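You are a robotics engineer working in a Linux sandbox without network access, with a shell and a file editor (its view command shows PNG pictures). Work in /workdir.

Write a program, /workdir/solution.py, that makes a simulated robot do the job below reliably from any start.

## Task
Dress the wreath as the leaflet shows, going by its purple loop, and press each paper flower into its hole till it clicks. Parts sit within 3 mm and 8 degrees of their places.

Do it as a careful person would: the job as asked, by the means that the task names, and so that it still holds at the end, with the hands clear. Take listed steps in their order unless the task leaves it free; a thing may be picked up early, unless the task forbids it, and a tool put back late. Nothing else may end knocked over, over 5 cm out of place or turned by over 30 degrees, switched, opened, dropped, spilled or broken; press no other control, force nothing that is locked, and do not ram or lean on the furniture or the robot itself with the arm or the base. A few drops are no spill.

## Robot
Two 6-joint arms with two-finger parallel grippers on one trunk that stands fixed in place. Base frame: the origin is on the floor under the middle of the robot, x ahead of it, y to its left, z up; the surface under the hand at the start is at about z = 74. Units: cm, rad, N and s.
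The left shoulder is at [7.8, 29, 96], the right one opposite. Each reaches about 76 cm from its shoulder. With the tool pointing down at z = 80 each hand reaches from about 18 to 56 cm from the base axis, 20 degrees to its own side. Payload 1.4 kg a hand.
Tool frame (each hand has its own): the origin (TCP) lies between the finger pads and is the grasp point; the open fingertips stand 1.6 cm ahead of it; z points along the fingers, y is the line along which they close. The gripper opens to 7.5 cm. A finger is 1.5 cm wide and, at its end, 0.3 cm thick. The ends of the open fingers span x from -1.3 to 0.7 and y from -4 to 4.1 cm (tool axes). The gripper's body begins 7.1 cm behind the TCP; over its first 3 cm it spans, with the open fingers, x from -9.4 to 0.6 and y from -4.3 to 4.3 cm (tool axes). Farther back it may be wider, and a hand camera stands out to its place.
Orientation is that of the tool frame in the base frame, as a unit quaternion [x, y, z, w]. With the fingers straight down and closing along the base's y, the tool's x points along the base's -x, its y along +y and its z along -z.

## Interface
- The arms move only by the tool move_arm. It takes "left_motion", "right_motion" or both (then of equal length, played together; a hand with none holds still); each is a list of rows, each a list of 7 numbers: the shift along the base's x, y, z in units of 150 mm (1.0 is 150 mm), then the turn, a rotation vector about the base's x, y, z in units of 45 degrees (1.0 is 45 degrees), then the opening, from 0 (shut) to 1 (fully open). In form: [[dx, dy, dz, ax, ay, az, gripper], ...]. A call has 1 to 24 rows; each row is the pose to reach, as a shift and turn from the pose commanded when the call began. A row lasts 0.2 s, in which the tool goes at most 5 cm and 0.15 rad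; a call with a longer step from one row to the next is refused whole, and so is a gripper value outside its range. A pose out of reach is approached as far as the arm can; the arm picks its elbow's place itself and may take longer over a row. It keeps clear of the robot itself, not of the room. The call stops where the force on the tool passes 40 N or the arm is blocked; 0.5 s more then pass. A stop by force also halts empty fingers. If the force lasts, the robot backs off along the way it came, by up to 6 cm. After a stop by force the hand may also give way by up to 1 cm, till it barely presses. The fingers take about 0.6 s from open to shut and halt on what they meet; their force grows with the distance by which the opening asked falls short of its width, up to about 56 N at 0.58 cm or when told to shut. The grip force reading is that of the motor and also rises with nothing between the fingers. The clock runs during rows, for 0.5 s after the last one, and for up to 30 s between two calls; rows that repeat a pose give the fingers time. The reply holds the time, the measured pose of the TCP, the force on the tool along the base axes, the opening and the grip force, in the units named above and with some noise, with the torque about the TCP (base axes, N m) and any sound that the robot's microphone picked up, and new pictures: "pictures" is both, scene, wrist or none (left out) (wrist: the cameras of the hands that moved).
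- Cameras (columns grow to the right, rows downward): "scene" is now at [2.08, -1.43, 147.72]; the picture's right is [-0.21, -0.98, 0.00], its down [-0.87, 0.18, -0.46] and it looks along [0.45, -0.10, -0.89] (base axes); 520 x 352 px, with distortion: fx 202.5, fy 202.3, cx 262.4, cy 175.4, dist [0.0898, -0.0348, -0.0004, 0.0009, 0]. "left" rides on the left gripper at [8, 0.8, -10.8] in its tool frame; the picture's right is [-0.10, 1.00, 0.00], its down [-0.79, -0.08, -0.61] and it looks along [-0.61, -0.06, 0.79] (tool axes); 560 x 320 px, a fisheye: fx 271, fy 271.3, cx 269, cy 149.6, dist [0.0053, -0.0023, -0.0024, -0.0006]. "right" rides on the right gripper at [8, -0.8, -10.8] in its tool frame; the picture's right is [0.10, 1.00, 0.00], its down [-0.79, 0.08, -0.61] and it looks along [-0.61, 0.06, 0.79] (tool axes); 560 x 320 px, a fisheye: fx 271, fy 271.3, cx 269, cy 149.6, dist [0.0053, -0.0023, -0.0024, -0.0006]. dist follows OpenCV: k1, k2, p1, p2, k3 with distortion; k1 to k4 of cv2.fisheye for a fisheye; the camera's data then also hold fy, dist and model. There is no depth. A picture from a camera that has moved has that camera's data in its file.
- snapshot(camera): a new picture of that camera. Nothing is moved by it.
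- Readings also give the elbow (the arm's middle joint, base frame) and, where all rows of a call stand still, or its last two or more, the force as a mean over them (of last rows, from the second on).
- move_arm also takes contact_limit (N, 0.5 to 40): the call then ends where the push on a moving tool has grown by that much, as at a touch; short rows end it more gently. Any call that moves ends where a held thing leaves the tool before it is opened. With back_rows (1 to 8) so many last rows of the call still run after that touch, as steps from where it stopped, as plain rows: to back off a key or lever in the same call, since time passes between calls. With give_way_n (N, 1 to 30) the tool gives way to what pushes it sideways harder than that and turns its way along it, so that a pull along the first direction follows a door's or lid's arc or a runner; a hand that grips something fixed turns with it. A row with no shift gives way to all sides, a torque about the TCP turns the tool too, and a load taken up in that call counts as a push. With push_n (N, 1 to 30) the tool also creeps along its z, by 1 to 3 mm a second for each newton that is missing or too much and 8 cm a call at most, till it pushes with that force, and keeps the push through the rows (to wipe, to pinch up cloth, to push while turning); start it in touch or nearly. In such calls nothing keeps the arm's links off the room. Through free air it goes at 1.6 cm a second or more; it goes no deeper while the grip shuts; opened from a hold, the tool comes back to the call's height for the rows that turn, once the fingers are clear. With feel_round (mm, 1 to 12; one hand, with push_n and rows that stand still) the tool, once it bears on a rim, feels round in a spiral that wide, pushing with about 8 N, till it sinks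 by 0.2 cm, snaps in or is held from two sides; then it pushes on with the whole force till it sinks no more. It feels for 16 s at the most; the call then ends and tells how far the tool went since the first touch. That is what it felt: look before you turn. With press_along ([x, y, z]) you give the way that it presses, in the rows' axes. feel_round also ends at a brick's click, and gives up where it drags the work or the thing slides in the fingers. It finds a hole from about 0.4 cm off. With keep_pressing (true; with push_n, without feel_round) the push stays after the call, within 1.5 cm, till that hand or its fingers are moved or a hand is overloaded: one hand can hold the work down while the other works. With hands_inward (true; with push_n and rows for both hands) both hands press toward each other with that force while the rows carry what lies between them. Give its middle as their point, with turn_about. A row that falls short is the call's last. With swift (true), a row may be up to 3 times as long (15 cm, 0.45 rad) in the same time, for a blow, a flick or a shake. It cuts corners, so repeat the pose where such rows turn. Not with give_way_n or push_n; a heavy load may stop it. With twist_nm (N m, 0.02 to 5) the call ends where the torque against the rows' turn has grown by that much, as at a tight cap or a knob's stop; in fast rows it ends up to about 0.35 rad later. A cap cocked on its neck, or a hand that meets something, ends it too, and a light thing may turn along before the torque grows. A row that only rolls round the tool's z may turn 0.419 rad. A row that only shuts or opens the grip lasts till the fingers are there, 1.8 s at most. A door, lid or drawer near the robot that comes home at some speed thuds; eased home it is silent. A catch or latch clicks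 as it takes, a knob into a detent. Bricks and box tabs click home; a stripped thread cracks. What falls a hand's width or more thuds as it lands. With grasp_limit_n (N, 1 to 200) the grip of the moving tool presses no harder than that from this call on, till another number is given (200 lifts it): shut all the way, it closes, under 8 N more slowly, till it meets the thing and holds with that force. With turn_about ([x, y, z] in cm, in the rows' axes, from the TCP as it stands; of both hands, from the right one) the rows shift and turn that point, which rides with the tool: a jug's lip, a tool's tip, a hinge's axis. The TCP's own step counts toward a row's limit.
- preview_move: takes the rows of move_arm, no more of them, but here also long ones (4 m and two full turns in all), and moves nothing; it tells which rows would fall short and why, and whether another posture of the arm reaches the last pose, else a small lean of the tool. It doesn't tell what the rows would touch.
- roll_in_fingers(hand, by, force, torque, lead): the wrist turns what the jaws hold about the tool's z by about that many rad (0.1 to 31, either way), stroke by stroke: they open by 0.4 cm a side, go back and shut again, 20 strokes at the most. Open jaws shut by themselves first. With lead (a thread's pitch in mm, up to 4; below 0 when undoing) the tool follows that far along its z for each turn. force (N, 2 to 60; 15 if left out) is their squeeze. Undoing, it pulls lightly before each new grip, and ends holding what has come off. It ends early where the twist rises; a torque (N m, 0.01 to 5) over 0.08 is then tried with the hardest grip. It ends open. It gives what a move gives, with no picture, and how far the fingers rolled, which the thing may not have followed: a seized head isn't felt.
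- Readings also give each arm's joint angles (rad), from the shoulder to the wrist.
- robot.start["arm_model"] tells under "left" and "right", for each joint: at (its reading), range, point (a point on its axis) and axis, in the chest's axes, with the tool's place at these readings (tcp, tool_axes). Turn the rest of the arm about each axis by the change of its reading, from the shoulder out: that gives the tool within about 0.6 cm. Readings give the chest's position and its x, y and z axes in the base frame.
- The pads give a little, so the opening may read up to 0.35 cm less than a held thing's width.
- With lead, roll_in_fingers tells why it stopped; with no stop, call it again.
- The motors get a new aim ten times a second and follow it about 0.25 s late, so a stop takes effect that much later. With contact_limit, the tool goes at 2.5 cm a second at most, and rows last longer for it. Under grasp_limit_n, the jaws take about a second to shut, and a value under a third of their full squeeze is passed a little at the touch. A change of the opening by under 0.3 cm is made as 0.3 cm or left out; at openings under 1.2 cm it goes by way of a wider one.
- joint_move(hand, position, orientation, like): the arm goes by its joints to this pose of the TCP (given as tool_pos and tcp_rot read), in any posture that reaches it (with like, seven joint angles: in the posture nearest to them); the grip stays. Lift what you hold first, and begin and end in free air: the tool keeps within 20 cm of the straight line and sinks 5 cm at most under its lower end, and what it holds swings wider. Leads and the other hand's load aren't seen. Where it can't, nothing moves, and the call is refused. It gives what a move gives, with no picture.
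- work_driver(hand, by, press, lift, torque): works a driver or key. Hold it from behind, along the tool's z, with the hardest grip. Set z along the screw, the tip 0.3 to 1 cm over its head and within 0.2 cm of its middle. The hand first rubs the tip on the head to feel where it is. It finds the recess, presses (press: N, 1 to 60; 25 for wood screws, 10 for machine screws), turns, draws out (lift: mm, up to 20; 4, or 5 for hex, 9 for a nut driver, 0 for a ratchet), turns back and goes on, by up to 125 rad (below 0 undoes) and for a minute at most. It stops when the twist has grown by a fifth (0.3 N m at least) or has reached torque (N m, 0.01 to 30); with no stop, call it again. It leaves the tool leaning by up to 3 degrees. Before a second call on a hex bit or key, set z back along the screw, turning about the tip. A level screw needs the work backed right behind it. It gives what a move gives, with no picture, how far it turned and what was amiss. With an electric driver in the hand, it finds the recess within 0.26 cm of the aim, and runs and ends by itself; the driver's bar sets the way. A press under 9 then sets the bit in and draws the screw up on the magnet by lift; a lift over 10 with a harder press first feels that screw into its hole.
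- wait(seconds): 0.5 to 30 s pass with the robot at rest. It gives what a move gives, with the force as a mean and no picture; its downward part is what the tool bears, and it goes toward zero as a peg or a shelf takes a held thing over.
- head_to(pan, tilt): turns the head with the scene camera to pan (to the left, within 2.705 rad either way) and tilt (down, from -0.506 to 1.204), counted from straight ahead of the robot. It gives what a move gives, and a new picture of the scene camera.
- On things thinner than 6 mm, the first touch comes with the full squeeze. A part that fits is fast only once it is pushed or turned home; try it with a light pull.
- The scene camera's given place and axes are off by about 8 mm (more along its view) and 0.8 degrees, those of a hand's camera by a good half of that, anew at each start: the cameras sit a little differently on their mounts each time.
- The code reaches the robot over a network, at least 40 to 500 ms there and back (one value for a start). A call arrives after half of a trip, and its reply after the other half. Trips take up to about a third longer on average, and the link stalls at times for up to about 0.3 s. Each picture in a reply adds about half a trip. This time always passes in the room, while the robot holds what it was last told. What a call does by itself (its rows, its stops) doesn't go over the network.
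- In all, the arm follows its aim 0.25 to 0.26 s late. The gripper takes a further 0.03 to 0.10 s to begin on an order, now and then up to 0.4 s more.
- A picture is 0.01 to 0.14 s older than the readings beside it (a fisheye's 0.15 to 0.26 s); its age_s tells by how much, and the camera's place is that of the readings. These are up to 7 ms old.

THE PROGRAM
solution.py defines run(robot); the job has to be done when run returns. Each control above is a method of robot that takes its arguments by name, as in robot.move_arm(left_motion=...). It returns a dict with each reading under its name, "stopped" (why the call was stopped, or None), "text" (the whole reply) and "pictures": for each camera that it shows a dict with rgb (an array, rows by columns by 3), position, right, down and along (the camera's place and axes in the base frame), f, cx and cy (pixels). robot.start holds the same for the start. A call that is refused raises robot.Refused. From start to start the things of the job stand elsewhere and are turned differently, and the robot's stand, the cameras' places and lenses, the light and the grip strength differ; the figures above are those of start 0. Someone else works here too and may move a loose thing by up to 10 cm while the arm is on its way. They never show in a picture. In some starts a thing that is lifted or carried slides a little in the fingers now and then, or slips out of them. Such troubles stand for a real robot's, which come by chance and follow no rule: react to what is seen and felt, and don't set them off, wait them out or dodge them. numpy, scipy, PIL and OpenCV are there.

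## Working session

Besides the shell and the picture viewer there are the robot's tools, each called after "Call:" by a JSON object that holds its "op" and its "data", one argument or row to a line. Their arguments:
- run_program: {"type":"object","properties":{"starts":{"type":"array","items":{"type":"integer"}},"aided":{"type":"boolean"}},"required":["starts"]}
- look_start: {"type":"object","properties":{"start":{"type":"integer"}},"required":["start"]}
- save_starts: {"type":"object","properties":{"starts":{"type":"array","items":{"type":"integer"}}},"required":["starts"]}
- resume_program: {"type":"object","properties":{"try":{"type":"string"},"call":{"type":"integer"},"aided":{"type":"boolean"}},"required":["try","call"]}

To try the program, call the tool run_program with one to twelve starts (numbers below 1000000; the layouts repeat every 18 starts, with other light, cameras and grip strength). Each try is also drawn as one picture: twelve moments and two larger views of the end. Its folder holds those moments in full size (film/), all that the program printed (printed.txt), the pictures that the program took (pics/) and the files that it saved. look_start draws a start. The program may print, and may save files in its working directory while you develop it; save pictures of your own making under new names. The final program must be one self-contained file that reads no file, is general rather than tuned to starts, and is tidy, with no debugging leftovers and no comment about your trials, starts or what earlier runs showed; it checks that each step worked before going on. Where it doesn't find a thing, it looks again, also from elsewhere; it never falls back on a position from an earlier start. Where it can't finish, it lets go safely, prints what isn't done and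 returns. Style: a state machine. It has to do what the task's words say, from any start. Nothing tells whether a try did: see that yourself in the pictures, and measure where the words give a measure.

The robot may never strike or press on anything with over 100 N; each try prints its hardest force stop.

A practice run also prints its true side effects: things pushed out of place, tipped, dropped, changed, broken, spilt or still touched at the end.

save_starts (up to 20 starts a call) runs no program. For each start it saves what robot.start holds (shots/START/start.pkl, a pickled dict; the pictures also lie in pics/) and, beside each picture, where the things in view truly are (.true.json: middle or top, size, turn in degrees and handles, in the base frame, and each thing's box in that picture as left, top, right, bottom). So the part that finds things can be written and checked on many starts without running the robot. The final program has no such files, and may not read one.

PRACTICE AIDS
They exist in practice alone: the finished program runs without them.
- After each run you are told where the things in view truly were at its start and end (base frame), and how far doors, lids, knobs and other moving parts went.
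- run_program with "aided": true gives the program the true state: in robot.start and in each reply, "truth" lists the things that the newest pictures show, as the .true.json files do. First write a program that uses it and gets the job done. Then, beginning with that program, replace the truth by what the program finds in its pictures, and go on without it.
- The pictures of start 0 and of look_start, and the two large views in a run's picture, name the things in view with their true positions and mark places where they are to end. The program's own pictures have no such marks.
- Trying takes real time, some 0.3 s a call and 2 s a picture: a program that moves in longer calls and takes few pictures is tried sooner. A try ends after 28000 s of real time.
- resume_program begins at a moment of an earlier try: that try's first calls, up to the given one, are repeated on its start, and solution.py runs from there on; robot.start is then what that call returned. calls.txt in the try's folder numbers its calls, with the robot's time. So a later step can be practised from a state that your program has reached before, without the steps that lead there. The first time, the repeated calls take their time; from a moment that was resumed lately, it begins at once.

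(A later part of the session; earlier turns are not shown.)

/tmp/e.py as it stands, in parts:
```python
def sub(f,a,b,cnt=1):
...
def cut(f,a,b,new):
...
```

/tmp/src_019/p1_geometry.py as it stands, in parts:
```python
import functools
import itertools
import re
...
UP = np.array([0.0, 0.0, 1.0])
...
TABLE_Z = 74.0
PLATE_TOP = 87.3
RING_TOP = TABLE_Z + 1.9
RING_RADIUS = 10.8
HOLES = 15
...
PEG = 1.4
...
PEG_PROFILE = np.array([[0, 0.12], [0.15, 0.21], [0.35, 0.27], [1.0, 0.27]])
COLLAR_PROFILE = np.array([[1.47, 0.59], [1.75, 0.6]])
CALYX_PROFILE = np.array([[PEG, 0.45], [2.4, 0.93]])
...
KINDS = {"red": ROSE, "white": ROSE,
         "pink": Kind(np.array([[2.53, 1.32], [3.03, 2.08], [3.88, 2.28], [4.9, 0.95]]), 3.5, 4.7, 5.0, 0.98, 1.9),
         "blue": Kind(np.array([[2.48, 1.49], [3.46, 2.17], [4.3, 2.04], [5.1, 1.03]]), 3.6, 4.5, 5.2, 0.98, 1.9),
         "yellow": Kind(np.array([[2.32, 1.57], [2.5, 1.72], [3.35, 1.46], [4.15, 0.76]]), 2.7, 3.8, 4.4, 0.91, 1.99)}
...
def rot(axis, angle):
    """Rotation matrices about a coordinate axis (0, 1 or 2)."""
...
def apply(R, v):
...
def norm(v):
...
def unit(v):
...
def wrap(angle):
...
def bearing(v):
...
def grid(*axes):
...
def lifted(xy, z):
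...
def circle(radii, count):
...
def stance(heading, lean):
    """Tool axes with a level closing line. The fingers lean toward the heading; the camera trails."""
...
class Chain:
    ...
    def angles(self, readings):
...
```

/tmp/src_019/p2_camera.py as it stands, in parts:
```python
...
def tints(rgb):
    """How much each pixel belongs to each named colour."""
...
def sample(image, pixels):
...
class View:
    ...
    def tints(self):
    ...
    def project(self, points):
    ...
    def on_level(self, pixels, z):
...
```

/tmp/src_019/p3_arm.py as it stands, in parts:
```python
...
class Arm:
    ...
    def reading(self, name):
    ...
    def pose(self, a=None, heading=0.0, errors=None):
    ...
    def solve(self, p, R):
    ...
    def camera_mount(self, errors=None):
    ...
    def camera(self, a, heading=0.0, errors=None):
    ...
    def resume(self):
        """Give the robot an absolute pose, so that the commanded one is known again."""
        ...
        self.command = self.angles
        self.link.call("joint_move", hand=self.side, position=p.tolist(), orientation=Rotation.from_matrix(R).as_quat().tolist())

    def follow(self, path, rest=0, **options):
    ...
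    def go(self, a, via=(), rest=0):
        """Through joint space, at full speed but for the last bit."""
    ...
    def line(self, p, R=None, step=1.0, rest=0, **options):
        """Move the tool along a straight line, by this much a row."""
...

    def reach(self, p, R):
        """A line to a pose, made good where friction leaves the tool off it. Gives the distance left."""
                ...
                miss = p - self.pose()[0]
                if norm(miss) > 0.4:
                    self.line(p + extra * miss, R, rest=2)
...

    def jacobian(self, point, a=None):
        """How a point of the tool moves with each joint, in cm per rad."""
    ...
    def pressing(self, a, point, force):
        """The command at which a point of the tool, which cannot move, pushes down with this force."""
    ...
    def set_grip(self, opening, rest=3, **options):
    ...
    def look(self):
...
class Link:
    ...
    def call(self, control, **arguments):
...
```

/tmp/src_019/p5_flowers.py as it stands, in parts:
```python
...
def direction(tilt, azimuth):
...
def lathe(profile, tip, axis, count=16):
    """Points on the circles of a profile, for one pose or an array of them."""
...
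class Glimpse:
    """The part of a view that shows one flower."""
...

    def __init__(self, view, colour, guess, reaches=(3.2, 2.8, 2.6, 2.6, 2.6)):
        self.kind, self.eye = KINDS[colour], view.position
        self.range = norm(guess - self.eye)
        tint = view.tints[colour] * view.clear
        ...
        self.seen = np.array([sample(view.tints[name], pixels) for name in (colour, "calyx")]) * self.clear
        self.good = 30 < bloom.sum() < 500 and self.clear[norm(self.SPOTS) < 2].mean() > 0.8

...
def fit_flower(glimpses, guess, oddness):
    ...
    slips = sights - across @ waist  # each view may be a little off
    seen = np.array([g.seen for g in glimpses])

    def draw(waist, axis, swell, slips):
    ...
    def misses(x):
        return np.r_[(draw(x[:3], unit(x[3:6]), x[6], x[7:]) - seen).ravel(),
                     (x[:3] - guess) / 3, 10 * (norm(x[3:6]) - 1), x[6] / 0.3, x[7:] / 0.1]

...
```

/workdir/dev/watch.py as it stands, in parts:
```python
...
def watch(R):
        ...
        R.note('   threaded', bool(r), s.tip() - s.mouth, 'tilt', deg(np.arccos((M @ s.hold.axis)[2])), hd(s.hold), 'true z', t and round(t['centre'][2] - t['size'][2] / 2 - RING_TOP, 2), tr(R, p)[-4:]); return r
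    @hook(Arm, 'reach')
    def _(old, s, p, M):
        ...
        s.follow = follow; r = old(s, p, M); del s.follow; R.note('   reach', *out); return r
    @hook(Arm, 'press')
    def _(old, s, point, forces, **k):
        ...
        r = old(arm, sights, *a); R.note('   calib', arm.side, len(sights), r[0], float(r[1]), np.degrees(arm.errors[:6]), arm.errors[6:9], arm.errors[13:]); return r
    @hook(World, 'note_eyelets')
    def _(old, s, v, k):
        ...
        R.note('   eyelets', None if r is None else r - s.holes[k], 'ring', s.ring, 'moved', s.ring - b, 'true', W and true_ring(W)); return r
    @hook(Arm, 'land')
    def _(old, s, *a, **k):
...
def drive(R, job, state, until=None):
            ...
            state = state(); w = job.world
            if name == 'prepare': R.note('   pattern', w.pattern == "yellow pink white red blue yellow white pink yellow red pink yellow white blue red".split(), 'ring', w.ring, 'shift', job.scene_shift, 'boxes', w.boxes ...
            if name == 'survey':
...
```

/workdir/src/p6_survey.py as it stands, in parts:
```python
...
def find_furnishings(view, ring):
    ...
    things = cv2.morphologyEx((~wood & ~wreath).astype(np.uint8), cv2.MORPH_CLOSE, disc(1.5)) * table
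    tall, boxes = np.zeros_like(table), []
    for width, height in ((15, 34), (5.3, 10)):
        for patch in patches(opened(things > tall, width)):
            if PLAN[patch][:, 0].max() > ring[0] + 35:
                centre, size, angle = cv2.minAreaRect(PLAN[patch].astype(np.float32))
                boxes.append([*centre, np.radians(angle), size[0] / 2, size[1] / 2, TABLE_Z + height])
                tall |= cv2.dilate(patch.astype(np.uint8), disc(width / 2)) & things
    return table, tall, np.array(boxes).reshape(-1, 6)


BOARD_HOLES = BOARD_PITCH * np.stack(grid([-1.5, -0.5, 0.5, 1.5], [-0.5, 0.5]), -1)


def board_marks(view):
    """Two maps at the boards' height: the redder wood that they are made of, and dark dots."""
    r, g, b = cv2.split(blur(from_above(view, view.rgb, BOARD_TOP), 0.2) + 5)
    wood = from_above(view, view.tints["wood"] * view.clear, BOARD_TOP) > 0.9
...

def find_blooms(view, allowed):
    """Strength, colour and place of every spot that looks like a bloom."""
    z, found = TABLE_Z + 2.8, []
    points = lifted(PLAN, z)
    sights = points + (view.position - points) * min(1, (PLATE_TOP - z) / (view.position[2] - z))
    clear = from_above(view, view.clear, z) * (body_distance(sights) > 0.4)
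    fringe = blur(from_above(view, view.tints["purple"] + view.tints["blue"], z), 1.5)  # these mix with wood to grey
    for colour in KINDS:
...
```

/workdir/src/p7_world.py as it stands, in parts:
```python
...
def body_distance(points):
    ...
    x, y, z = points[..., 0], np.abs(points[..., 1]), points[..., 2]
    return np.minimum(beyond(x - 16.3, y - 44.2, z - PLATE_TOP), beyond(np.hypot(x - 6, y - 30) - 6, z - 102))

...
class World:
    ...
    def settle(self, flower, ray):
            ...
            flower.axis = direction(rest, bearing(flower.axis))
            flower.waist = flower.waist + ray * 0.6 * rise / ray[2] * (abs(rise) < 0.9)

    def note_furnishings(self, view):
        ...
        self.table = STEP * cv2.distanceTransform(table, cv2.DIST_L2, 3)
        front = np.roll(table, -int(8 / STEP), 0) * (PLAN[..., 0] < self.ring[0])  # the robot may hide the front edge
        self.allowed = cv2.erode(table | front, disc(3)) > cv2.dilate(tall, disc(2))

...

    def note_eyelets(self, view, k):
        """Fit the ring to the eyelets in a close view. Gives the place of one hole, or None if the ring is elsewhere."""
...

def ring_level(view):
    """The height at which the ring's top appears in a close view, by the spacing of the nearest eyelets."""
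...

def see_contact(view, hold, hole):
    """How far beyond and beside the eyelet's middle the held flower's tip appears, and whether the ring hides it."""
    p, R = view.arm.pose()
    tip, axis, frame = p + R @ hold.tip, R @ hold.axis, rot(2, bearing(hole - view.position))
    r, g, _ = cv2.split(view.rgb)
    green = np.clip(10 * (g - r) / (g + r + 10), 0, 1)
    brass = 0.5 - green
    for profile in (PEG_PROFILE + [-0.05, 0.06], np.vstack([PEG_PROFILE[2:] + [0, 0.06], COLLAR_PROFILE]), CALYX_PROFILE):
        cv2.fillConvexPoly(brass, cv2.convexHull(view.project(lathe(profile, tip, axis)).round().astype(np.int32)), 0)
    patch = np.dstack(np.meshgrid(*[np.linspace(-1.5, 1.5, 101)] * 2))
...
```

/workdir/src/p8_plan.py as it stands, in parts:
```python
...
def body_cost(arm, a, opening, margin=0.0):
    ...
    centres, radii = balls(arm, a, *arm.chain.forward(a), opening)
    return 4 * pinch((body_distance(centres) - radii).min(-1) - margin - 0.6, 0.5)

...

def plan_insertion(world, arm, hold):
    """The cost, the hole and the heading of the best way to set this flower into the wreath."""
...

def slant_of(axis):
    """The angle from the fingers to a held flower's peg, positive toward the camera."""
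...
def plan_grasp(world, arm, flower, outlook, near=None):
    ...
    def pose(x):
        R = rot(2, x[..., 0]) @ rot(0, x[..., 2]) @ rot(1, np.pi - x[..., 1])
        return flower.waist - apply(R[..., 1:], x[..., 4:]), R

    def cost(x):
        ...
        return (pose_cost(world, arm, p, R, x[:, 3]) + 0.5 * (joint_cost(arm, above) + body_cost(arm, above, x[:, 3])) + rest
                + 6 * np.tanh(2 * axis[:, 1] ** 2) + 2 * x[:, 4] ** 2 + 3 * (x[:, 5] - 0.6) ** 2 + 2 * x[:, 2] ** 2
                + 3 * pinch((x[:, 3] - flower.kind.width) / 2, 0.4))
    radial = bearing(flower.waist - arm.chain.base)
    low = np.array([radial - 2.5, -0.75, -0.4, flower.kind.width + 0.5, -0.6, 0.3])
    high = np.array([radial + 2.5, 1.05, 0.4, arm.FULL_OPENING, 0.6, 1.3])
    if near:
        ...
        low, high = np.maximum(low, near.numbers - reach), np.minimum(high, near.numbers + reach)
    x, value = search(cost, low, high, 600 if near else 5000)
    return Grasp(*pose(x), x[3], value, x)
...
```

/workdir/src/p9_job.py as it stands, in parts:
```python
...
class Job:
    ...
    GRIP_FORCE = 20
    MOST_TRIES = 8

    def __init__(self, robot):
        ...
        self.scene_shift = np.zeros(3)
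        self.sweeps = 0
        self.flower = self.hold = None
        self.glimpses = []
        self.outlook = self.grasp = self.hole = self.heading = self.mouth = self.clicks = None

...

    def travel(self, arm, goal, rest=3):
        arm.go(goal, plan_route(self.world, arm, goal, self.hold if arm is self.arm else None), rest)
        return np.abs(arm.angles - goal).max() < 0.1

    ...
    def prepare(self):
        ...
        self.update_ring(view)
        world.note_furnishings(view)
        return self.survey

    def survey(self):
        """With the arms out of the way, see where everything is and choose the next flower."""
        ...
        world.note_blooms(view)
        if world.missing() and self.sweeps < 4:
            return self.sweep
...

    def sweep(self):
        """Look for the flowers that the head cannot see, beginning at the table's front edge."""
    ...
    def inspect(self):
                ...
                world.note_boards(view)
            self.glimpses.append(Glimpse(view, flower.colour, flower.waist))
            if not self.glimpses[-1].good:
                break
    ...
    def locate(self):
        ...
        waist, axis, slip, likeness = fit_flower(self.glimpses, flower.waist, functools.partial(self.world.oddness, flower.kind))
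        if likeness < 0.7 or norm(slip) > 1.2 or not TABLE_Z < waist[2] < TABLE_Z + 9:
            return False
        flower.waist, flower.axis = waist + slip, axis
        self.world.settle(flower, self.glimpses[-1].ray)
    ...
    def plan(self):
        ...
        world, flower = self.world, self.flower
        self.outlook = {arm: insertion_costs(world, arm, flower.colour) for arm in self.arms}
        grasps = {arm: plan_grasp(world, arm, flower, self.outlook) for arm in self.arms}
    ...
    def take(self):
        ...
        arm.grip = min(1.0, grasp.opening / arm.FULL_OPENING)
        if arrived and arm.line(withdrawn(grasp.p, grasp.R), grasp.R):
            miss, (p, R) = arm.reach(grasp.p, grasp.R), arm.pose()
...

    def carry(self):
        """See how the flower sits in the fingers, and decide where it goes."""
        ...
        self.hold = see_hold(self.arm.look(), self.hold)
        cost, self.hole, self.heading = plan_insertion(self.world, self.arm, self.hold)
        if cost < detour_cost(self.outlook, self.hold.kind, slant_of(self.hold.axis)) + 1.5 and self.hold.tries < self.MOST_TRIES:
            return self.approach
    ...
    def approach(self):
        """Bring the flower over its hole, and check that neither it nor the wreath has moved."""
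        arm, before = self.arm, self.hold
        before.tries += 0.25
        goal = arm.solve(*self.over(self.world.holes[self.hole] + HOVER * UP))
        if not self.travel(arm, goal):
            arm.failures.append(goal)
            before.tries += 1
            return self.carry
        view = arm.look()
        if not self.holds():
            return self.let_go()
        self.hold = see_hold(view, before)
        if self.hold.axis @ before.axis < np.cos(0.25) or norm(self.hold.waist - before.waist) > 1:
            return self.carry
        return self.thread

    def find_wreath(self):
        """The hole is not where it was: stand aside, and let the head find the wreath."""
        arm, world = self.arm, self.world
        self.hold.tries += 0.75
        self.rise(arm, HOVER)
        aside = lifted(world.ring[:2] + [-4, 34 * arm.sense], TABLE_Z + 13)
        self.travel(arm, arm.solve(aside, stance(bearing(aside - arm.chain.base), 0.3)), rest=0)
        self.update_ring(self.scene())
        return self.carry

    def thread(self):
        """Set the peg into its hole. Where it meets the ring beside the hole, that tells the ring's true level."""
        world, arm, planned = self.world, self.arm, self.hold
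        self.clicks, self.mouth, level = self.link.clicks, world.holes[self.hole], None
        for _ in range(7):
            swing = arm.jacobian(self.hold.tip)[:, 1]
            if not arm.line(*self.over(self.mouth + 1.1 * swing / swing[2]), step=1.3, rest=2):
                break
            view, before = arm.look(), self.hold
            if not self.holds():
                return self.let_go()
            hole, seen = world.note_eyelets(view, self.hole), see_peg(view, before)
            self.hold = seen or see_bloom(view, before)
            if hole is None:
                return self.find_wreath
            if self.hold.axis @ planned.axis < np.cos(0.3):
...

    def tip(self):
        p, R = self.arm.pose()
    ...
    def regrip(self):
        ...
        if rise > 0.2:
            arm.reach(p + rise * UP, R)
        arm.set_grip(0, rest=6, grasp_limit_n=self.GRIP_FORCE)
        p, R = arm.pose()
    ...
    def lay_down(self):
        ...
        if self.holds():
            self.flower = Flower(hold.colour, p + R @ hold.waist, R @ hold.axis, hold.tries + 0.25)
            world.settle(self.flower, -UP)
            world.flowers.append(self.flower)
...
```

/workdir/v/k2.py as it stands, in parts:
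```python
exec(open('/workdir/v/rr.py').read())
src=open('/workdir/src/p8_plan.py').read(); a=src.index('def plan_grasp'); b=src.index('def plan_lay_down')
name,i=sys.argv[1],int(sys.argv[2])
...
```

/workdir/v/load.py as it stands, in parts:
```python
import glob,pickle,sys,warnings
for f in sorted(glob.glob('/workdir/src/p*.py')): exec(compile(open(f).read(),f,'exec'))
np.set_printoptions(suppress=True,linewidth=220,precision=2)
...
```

```bash
cd /workdir; cat > /tmp/ed1.py <<'E'
exec(open('/tmp/e.py').read())
P1,P2,P3,P4,P5,P6,P7,P8,P9=[f'/workdir/src/'+n for n in ('p1_geometry.py','p2_camera.py','p3_arm.py','p4_wreath.py','p5_flowers.py','p6_survey.py','p7_world.py','p8_plan.py','p9_job.py')]
sub(P1,"import functools\n","import copy\nimport functools\n")
sub(P1,"PLATE_TOP = 87.3\n","PLATE_BOTTOM, PLATE_TOP = 79.4, 87.3\n")
# arm
cut(P3,"    def reach(self, p, R):","    def jacobian(","")
sub(P3,'''        self.link.call("joint_move", hand=self.side, position=p.tolist(), orientation=Rotation.from_matrix(R).as_quat().tolist())''',
'''        self.link.call("joint_move", hand=self.side, position=p.tolist(),
                       orientation=Rotation.from_matrix(R).as_quat().tolist(), like=self.reading("joint angles"))''')
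# glimpses
sub(P5,'''    def __init__(self, view, colour, guess, reaches=(3.2, 2.8, 2.6, 2.6, 2.6)):
        self.kind, self.eye = KINDS[colour], view.position
''','''    def __init__(self, view, colour, guess, doubt=0.1, reaches=(3.2, 2.8, 2.6, 2.6, 2.6)):
        self.kind, self.eye = KINDS[colour], view.position
        self.doubt = doubt  # how far off the camera's pose may be
''')
sub(P5,"self.clear[norm(self.SPOTS) < 2].mean() > 0.8","self.clear[norm(self.SPOTS) < 2].mean() > 0.6")
sub(P5,"    seen = np.array([g.seen for g in glimpses])\n","    seen, doubts = np.array([g.seen for g in glimpses]), np.repeat([g.doubt for g in glimpses], 2)\n")
sub(P5,"x[7:] / 0.1]","x[7:] / doubts]")
open(P5,'a').write('''

def leafiness(view):
    r, g, _ = cv2.split(view.rgb)
    return np.clip(10 * (g - r) / (g + r + 10), 0, 1)


def locate_eyelet(view, hole, tip, axis, reach):
    """The middle of the eyelet near a place, behind a held flower, and how much of its rim shows."""
    green = leafiness(view)
    image = np.dstack([green, 1 - green])
    for profile in (PEG_PROFILE + [-0.05, 0.06], np.vstack([PEG_PROFILE[2:] + [0, 0.06], COLLAR_PROFILE]), CALYX_PROFILE):
        cv2.fillConvexPoly(image, cv2.convexHull(view.project(lathe(profile, tip, axis)).round().astype(np.int32)), (0, 0))
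    spots = lifted(np.stack(grid(*[np.arange(-reach, reach, 0.04)] * 2), -1), 0)
    spots = spots[norm(spots) < reach]
    probes = hole + spots[:, None] + lifted(circle([0.75, 0.53, 0.15], 24), 0)
    around, rim, middle = np.split(sample(image, view.project(probes)), 3, axis=1)
    fit = (around[..., 0] * rim[..., 1]).mean(1) * (1 - middle[..., 0].mean(1))
    best = np.argmax(fit - 0.1 * (norm(spots) / reach) ** 2)
    return hole + spots[best], fit[best]
''')
# furnishings
cut(P6,"    tall, boxes = np.zeros_like(table), []","BOARD_HOLES =",'''    tall, boxes = np.zeros_like(table), []
    for leaflet in itertools.islice(patches(cv2.morphologyEx(things, cv2.MORPH_OPEN, np.ones((int(16 / STEP) | 1,) * 2))), 1):
        x, y = PLAN[leaflet].T
        foot = y[x < x.min() + 4]
        boxes += [[x.min() + back + 8, (foot.min() + foot.max()) / 2, 0, 8, np.ptp(foot) / 2, TABLE_Z + top]
                  for back, top in ((0.5, 6), (2, 15), (4.5, 32))]  # it leans back
        tall[leaflet] = 1
    for patch in patches(opened(things > cv2.dilate(tall, disc(2)), 5.3)):
        if PLAN[patch][:, 0].max() > ring[0] + 35:
            centre, size, angle = cv2.minAreaRect(PLAN[patch].astype(np.float32))
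            boxes.append([*centre, np.radians(angle), size[0] / 2, size[1] / 2, TABLE_Z + 10])
            tall |= cv2.dilate(patch.astype(np.uint8), disc(3)) & things
    return table, tall, np.array(boxes).reshape(-1, 6)


''')
sub(P6,'''def find_blooms(view, allowed):
    """Strength, colour and place of every spot that looks like a bloom."""
    z, found = TABLE_Z + 2.8, []
    points = lifted(PLAN, z)
    sights = points + (view.position - points) * min(1, (PLATE_TOP - z) / (view.position[2] - z))
    clear = from_above(view, view.clear, z) * (body_distance(sights) > 0.4)
''','''def behind_body(view, z, margin):
    """Where the robot's own body hides this level from the camera."""
    points = lifted(PLAN, z)
    return body_distance(points + (view.position - points) * min(1, (PLATE_TOP - z) / (view.position[2] - z))) < margin


def find_blooms(view, allowed):
    """Strength, colour and place of every spot that looks like a bloom."""
    z, found = TABLE_Z + 2.8, []
    clear = from_above(view, view.clear, z) * ~behind_body(view, z, 0.4)
''')
# world
sub(P7,'''    return np.minimum(beyond(x - 16.3, y - 44.2, z - PLATE_TOP), beyond(np.hypot(x - 6, y - 30) - 6, z - 102))''',
'''    plate = beyond(x - 16.3, y - 44.2, np.maximum(z - PLATE_TOP, PLATE_BOTTOM - z))
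    return np.minimum(plate, beyond(np.hypot(x - 6, y - 30) - 6, z - 102))''')
sub(P7,"flower.waist = flower.waist + ray * 0.6 * rise / ray[2] * (abs(rise) < 0.9)","flower.waist = flower.waist - ray * 0.6 * rise * (abs(rise) < 0.9)")
sub(P7,'''        front = np.roll(table, -int(8 / STEP), 0) * (PLAN[..., 0] < self.ring[0])  # the robot may hide the front edge
        self.allowed = cv2.erode(table | front, disc(3)) > cv2.dilate(tall, disc(2))''',
'''        front = np.roll(table, -int(8 / STEP), 0) * behind_body(view, TABLE_Z, 4)
        self.allowed = (table | front) * (PLAN[..., 0] < 83) > tall''')
cut(P7,"    def note_eyelets(self, view, k):","def ring_level(",'''    def note_hole(self, k, seen):
        """Turn the ring a part of the way to where a hand's camera shows one of its holes."""
        self.ring = self.ring + [0, 0, 0.3 * wrap(bearing(seen[:2] - self.ring[:2]) - bearing(self.holes[k, :2] - self.ring[:2]))]

    def stray_leaves(self, view):
        """The share of the wreath's green that shows where the wreath is not taken to be."""
        green, radius = (from_above(view, view.tints["green"], RING_TOP) > 0.7) * self.allowed, norm(PLAN - self.ring[:2])
        green = opened(green * (radius < 26), 1)
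        return green[np.abs(radius - 11.7) > 5].sum() / (green.sum() + 100)


''')
cut(P7,"def see_contact(",None,'''def see_contact(view, hold, hole):
    """How far beyond and beside the eyelet's middle the held flower's tip appears, and whether the ring hides it."""
    p, R = view.arm.pose()
    tip, axis = p + R @ hold.tip, R @ hold.axis
    middle, _ = locate_eyelet(view, hole, tip, axis, 0.9)
    ahead, aside, _ = (view.on_level(view.project(tip), hole[2]) - middle) @ rot(2, bearing(hole - view.position))
    hidden = sample(leafiness(view), view.project(tip + np.outer([0.05, 0.1, 0.15], axis))).mean() > 0.5
    return ahead, aside, hidden and ahead < -0.55 and abs(aside) < 0.35
''')
# planning
cut(P8,"def plan_insertion(","def slant_of(",'''def plan_insertion(world, arm, hold, k):
    """The cost and the heading of the best way to set this flower into a hole."""
    headings = np.radians(np.arange(0, 360, 4))
    hole, R = world.holes[k], holding(hold, headings)
    p, opening = hole - PEG * UP - R @ hold.tip, hold.kind.width + 0.8
    above = arm.solve(p + (HOVER + PEG) * UP, R)
    home = arm.solve(p, R)
    sight = arm.camera_mount()[0] - hold.tip
    cost = (pose_cost(world, arm, p, R, opening) + body_cost(arm, arm.pressing(home, hold.tip, PRESS_FORCES[1]), opening)
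            + 0.5 * joint_cost(arm, above) + 0.2 * (above[:, 4] ** 2 + above[:, 5] ** 2) + 10 * np.maximum(1 - home[:, 2], 0) ** 2
            + 1.2 * sight_cost(world, hole, hole + R @ sight, [3, 4, 5, 6.5], 0.7)
            + 0.5 * ((np.arccos(unit(sight) @ hold.axis) - 0.98) / 0.1) ** 2 + (hold.axis[1] / 0.3) ** 2)
    return cost.min(), headings[cost.argmin()]


def insertion_costs(world, arm, k, slants=SLANTS):
    """What filling this hole would cost, for each slant of the flower in the fingers."""
    holds = (Flower(world.pattern[k], np.array([0, 0, 0.7]), direction(np.pi - slant, np.pi)) for slant in slants)
    return np.array([plan_insertion(world, arm, hold, k)[0] for hold in holds])


def plan_order(world, arms):
    """The order of the holes: the easiest in which the finished wreath could be taken apart, reversed."""
    def cost(k):
        trial.seated = set(range(HOLES)) - {k, *order}
        return min(insertion_costs(trial, arm, k, SLANTS[2:5]).min() for arm in arms)

    trial, order = copy.copy(world), []
    trial.flowers = []
    while len(order) < HOLES:
        order.insert(0, min(set(range(HOLES)) - set(order), key=cost))
    return order


''')
sub(P8,'''+ 6 * np.tanh(2 * axis[:, 1] ** 2) + 2 * x[:, 4] ** 2 + 3 * (x[:, 5] - 0.6) ** 2 + 2 * x[:, 2] ** 2''',
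'''+ 6 * axis[:, 1] ** 2 + 20 * axis[:, 1] ** 4 + 2 * x[:, 2] ** 2 + 2 * x[:, 4] ** 2 + 3 * (x[:, 5] - 0.45) ** 2''')
sub(P8,"return flower.waist - apply(R[..., 1:], x[..., 4:]), R","return flower.waist - apply(R[..., 1:], x[..., 4:]) + 0.15 * R[..., 0], R")
sub(P8,"-0.75, -0.4, flower.kind.width + 0.5, -0.6, 0.3]","-0.75, -0.7, flower.kind.width + 0.5, -0.6, 0.2]")
sub(P8,"1.05, 0.4, arm.FULL_OPENING","1.05, 0.7, arm.FULL_OPENING")
sub(P8,"600 if near else 5000","600 if near else 9000")
sub(P8,"- margin - 0.6, 0.5)","- margin - 0.5, 0.5)")
# job
sub(P9,"    MOST_TRIES = 8\n","    MOST_TRIES = 12\n    MOST_SWEEPS = 8\n")
sub(P9,'''        self.sweeps = 0
''','''        self.sweeps = self.setbacks = 0
''')
sub(P9,"self.outlook = self.grasp =","self.order = self.outlook = self.grasp =")
sub(P9,"    def travel(self, arm, goal, rest=3):\n        arm.go(goal, plan_route(self.world, arm, goal, self.hold if arm is self.arm else None), rest)\n",
"    def travel(self, arm, goal, rest=2):\n        arm.go(goal, plan_route(self.world, arm, goal, self.hold if arm is self.arm else None), rest)\n        arm.resume()\n")
sub(P9,'''        world.note_furnishings(view)
        return self.survey
''','''        world.note_furnishings(view)
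        self.order = plan_order(world, self.arms)
        return self.survey
''')
cut(P9,"        if world.missing() and self.sweeps < 4:","    def sweep(",'''        free = [k for k in self.order if k not in world.seated]
        choices = [(k, flower, arm) for k in free for flower in world.flowers for arm in self.arms
                   if flower.colour == world.pattern[k] and flower.tries < self.MOST_TRIES]
        if world.missing() and self.sweeps < (1 if choices and choices[0][0] == free[0] else 3 if choices else self.MOST_SWEEPS):
            return self.sweep
        if not choices:
            return None

        def delay(choice):
            k, flower, arm = choice
            to_flower, to_hole = norm((np.array([flower.waist, world.holes[k]]) - arm.chain.base)[:, :2])
            return (50 * free.index(k) + 2 * flower.tries ** 2 - 15 * (flower is self.flower)
                    + max(to_flower, 45) + 0.1 * to_flower + 0.5 * max(to_hole, 40))

        self.hole, self.flower, self.arm = min(choices, key=delay)
        return self.inspect if self.flower.axis is None else self.plan

''')
sub(P9,"self.glimpses.append(Glimpse(view, flower.colour, flower.waist))\n            if not","self.glimpses.append(Glimpse(view, flower.colour, flower.waist, doubt=0.2))\n            if not")
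sub(P9,'''        if likeness < 0.7 or norm(slip) > 1.2 or not TABLE_Z < waist[2] < TABLE_Z + 9:
            return False
''','''        if (likeness < 0.7 or norm(slip) > 1.2 or not TABLE_Z < waist[2] < TABLE_Z + 9
                or any(norm(self.world.in_hole(k).waist - waist) < 2.5 for k in self.world.seated)):
            return False
''')
sub(P9,"insertion_costs(world, arm, flower.colour)","insertion_costs(world, arm, self.hole)")
cut(P9,"        if arrived and arm.line(withdrawn","    def carry(",'''        if arrived and self.descend(grasp):
            p, R = arm.pose()
            self.hold = Flower(flower.colour, (flower.waist - p) @ R * [1, 0, 1], flower.axis @ R, flower.tries)
            arm.set_grip(0, rest=6, grasp_limit_n=self.GRIP_FORCE)
            if self.holds():
                world.flowers.remove(flower)
                self.setbacks = 0
                self.withdraw()
                return self.carry
            arm.set_grip(grasp.opening)
        arm.failures.append(arm.solve(grasp.p, grasp.R))
        self.hold = flower.axis = None
        flower.tries += 1
        self.withdraw()
        return self.survey

    def descend(self, grasp):
        """Bring the open fingers round the flower. Where a look shows them off it, come in anew."""
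        arm, flower, aim = self.arm, self.flower, grasp.p
        wanted = (flower.waist - grasp.p) @ grasp.R
        for tolerance in (0.4, 0.5, 0.75):
            if not (arm.line(withdrawn(aim, grasp.R), grasp.R) and arm.line(aim, grasp.R, step=0.7, rest=2)):
                return False
            self.glimpses[3:] = [Glimpse(arm.look(), flower.colour, flower.waist)]
            if not self.locate():
                return False
            p, R = arm.pose()
            miss = flower.waist - R @ wanted - p
            if norm(miss * np.array([1, 1, 1])) < tolerance:
                return True
            aim = aim + 0.9 * miss
            if norm(aim - grasp.p) > 2:
                return False
        return False

    def withdraw(self):
        """Leave a flower's place the way the hand came, if it is down there."""
        p, R = self.arm.pose()
        if p[2] < withdrawn(self.grasp.p, R)[2] - 2:
            return self.arm.line(withdrawn(p, R) + UP, step=1.5, rest=2) or self.rise(self.arm, 7)

''')
sub(P9,"norm(miss * np.array([1, 1, 1]))","norm(miss)")
sub(P9,'''        cost, self.hole, self.heading = plan_insertion(self.world, self.arm, self.hold)
        if cost < detour_cost(self.outlook, self.hold.kind, slant_of(self.hold.axis)) + 1.5 and self.hold.tries < self.MOST_TRIES:''',
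'''        cost, self.heading = plan_insertion(self.world, self.arm, self.hold, self.hole)
        if cost < detour_cost(self.outlook, self.hold.kind, slant_of(self.hold.axis)) + 1.5 and self.setbacks < 3:''')
cut(P9,"        arm, before = self.arm, self.hold\n        before.tries += 0.25","    def tip(",'''        arm, before = self.arm, self.hold
        goal = arm.solve(*self.over(self.world.holes[self.hole] + HOVER * UP))
        if not self.travel(arm, goal):
            arm.failures.append(goal)
            self.setbacks += 1
            return self.carry
        view = arm.look()
        if not self.holds():
            return self.let_go()
        self.hold = see_hold(view, before)
        if self.world.stray_leaves(self.scene()) > 0.05:
            return self.find_wreath
        if self.hold.axis @ before.axis < np.cos(0.15) or norm(self.hold.waist - before.waist) > 1:
            self.setbacks += 0.5
            return self.carry
        return self.thread

    def find_wreath(self):
        """The wreath has been moved: stand aside, and let the head find it."""
        arm, world = self.arm, self.world
        self.setbacks += 1
        aside = lifted(world.ring[:2] + [-4, 34 * arm.sense], TABLE_Z + 13)
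        self.travel(arm, arm.solve(aside, stance(bearing(aside - arm.chain.base), 0.3)), rest=0)
        self.update_ring(self.scene())
        return self.carry

    def thread(self):
        """Set the peg into its hole. Where it meets the ring beside the hole, that tells the ring's true level."""
        world, arm, planned = self.world, self.arm, self.hold
        self.clicks, self.mouth, level, doubts = self.link.clicks, world.holes[self.hole], None, 0
        for _ in range(7):
            swing = arm.jacobian(self.hold.tip)[:, 1]
            if doubts > 2 or not arm.line(*self.over(self.mouth + 1.1 * swing / swing[2]), step=1.3, rest=2):
                break
            view, before = arm.look(), self.hold
            if not self.holds():
                return self.let_go()
            seen = see_peg(view, before)
            self.hold = seen or see_bloom(view, before)
            expected = view.on_level(view.project(self.mouth), RING_TOP)
            hole, clarity = locate_eyelet(view, expected, self.tip(), arm.pose()[1] @ self.hold.axis, 1.8)
            if clarity < 0.44 or self.hold.axis @ planned.axis < np.cos(0.3) or norm(hole - world.holes[self.hole]) > 2.5:
                break
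            if level is None:
                world.note_hole(self.hole, hole)
                level = ring_level(view) - 0.1
            self.mouth = view.on_level(view.project(hole), level)
            if seen is None or seen.axis @ before.axis < np.cos(0.08):
                doubts += 1
                continue
            self.stroke(self.mouth - 0.1 * UP)
            ahead, aside, hidden = see_contact(arm.look(), seen, self.mouth)
            ray = unit(self.mouth - view.position)
            farther = (ahead + (self.mouth - self.tip())[:2] @ unit(ray[:2])) / norm(ray[:2])
            for depth in (0.6, 1.2):
                if not hidden and -1.1 < ahead < 0.35 and abs(aside) < 0.35:
                    self.sink(depth)
                    ahead, aside, hidden = see_contact(arm.look(), seen, self.mouth)
            if hidden:
                self.sink(self.tip()[2] + PEG - level)
                return self.press
            self.dip_to(level + 1.0)
            level -= np.clip(farther, -0.6, 0.6) * ray[2]
        arm.failures.append(arm.solve(*self.over(self.mouth - PEG * UP)))
        return self.reconsider()

    def reconsider(self):
        self.setbacks += 1
        self.hold.tries += 0.25
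        self.rise(self.arm, HOVER)
        return self.carry

''')
sub(P9,"            arm.reach(p + rise * UP, R)\n","            arm.line(p + rise * UP, R, step=0.4, rest=2)\n")
sub(P9,"hold.tries + 0.25)\n            world.settle","hold.tries + 0.25)\n            world.settle")
W='/workdir/dev/watch.py'
cut(W,"    @hook(Arm, 'reach')","    @hook(Arm, 'press')",'''    @hook(Job, 'descend')
    def _(old, s, g):
        want = (s.flower.waist - g.p) @ g.R; loc = s.locate
        def locate():
            b = s.flower.waist; r = loc(); p, M = s.arm.pose()
            R.note('   lastlook', r, 'kin', (b - p) @ M - want, 'seen', (s.flower.waist - b) @ M, 'waist', (s.flower.waist - p) @ M, 'clear', float(s.glimpses[-1].clear[norm(Glimpse.SPOTS) < 2].mean()), 'elbow', float(s.arm.angles[2])); return r
        s.locate = locate; r = old(s, g); del s.locate; return r
''')
cut(W,"    @hook(World, 'note_eyelets')","    @hook(Arm, 'land')",'''    @hook(G, 'locate_eyelet')
    def _(old, v, hole, tip, axis, reach):
        r = old(v, hole, tip, axis, reach)
        if reach > 1: R.note('   eyelet', r[0] - hole, float(r[1]))
        return r
    @hook(World, 'stray_leaves')
    def _(old, s, v):
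        r = old(s, v); W = near(R, np.zeros(3), 'leafy'); R.note('   stray', f'{r:.3f}', 'ring off', W and (s.ring - true_ring(W)) * [1, 1, 57.3]); return r
    @hook(G, 'plan_insertion')
    def _(old, w, arm, h, k):
        r = old(w, arm, h, k)
        if h.tries: R.note('   insertion', k, float(r[0]), 'heading', deg(r[1]), 'neighbours', (k - 1) % 15 in w.seated, (k + 1) % 15 in w.seated)
        return r
''')
sub(W,"'boxes', w.boxes)","'order', job.order)")
E
python3 /tmp/ed1.py; cat v/load.py | head -20; cat v/s5.py | head -30
```

```text
import glob,pickle,sys,warnings
for f in sorted(glob.glob('/workdir/src/p*.py')): exec(compile(open(f).read(),f,'exec'))
np.set_printoptions(suppress=True,linewidth=220,precision=2)
sys.path.insert(0,'/workdir/v')
from mont import mont
class R0: pass
def replay(run):
    "yields (index,name,kwargs,reply,link)"
    L=pickle.load(open(run+'/log.pkl','rb')); r0=R0(); r0.start=L[0][2]; link=Link(r0)
    for i,e in enumerate(L):
        r=e[2]
        if 'clock' in r:
            link.state=r
            for a in link.arms.values(): a.update()
        yield i,e[0],e[1],r,link
exec(open('/workdir/v/s1.py').read().split("if __name__")[0])
import time
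exec(open('/workdir/dev/exp.py').read())
PAT="yellow pink white red blue yellow white pink yellow red pink yellow white blue red".split()
SV=pickle.load(open('/workdir/v/survey.pkl','rb'))
def make(s):
    r=R0(); r.start=pickle.load(open(f'/workdir/shots/{s}/start.pkl','rb')); link=Link(r); w=World(); T=truth(s)
    w.ring=true_ring([t for t in T if 'leafy' in t['name']][0]); w.pattern=PAT
    w.boxes=[np.array([w.ring[0]+37,w.ring[1]-2,0,12,22,108])]
    return link,w,T
if __name__=='__main__':
  for s in (0,4,6,7,8,13):
    link,w,T=make(s); print(s,w.ring); t0=time.time()
    for case in ('empty','full'):
        for side,arm in link.arms.items():
            out=[]
            for k in range(15):
                w.seated=set(range(15))-{k} if case=='full' else set()
                w.free_holes=lambda c:[k]
                out.append(min(99,insertion_costs(w,arm,PAT[k]).min()))
            print(f'  {case:5} {side:5}',' '.join('%4.1f'%o for o in out))
    print(time.time()-t0)
```

```bash
cd /workdir; ls; wc -l src/*.py dev/*.py; cat dev/mk.sh; cat dev/e11.py
```

```text
__pycache__
dev
pics
runs
shots
solution.py
src
start0
v
   202 src/p1_geometry.py
   125 src/p2_camera.py
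   190 src/p3_arm.py
    91 src/p4_wreath.py
   144 src/p5_flowers.py
   171 src/p6_survey.py
   221 src/p7_world.py
   250 src/p8_plan.py
   447 src/p9_job.py
    48 dev/base0.py
    96 dev/base1.py
    22 dev/e1.py
     3 dev/e10.py
     3 dev/e11.py
    22 dev/e12.py
    17 dev/e2.py
    24 dev/e3.py
    30 dev/e4.py
    26 dev/e5.py
    52 dev/e6.py
    69 dev/e7.py
    45 dev/e8.py
    58 dev/e9.py
    60 dev/exp.py
    28 dev/kin0.py
    25 dev/log.py
    44 dev/vis0.py
   134 dev/watch.py
  2647 total
#!/bin/bash
cd /workdir; cat src/p*.py dev/log.py dev/exp.py dev/watch.py "$@" > solution.py; python3 -m py_compile solution.py
def run(robot):
    R = Logged(robot); watch(R); job = Job(R)
    drive(R, job, job.prepare, lambda j, n: n == 'survey' and j.link.state['clock'] > 2500)
```

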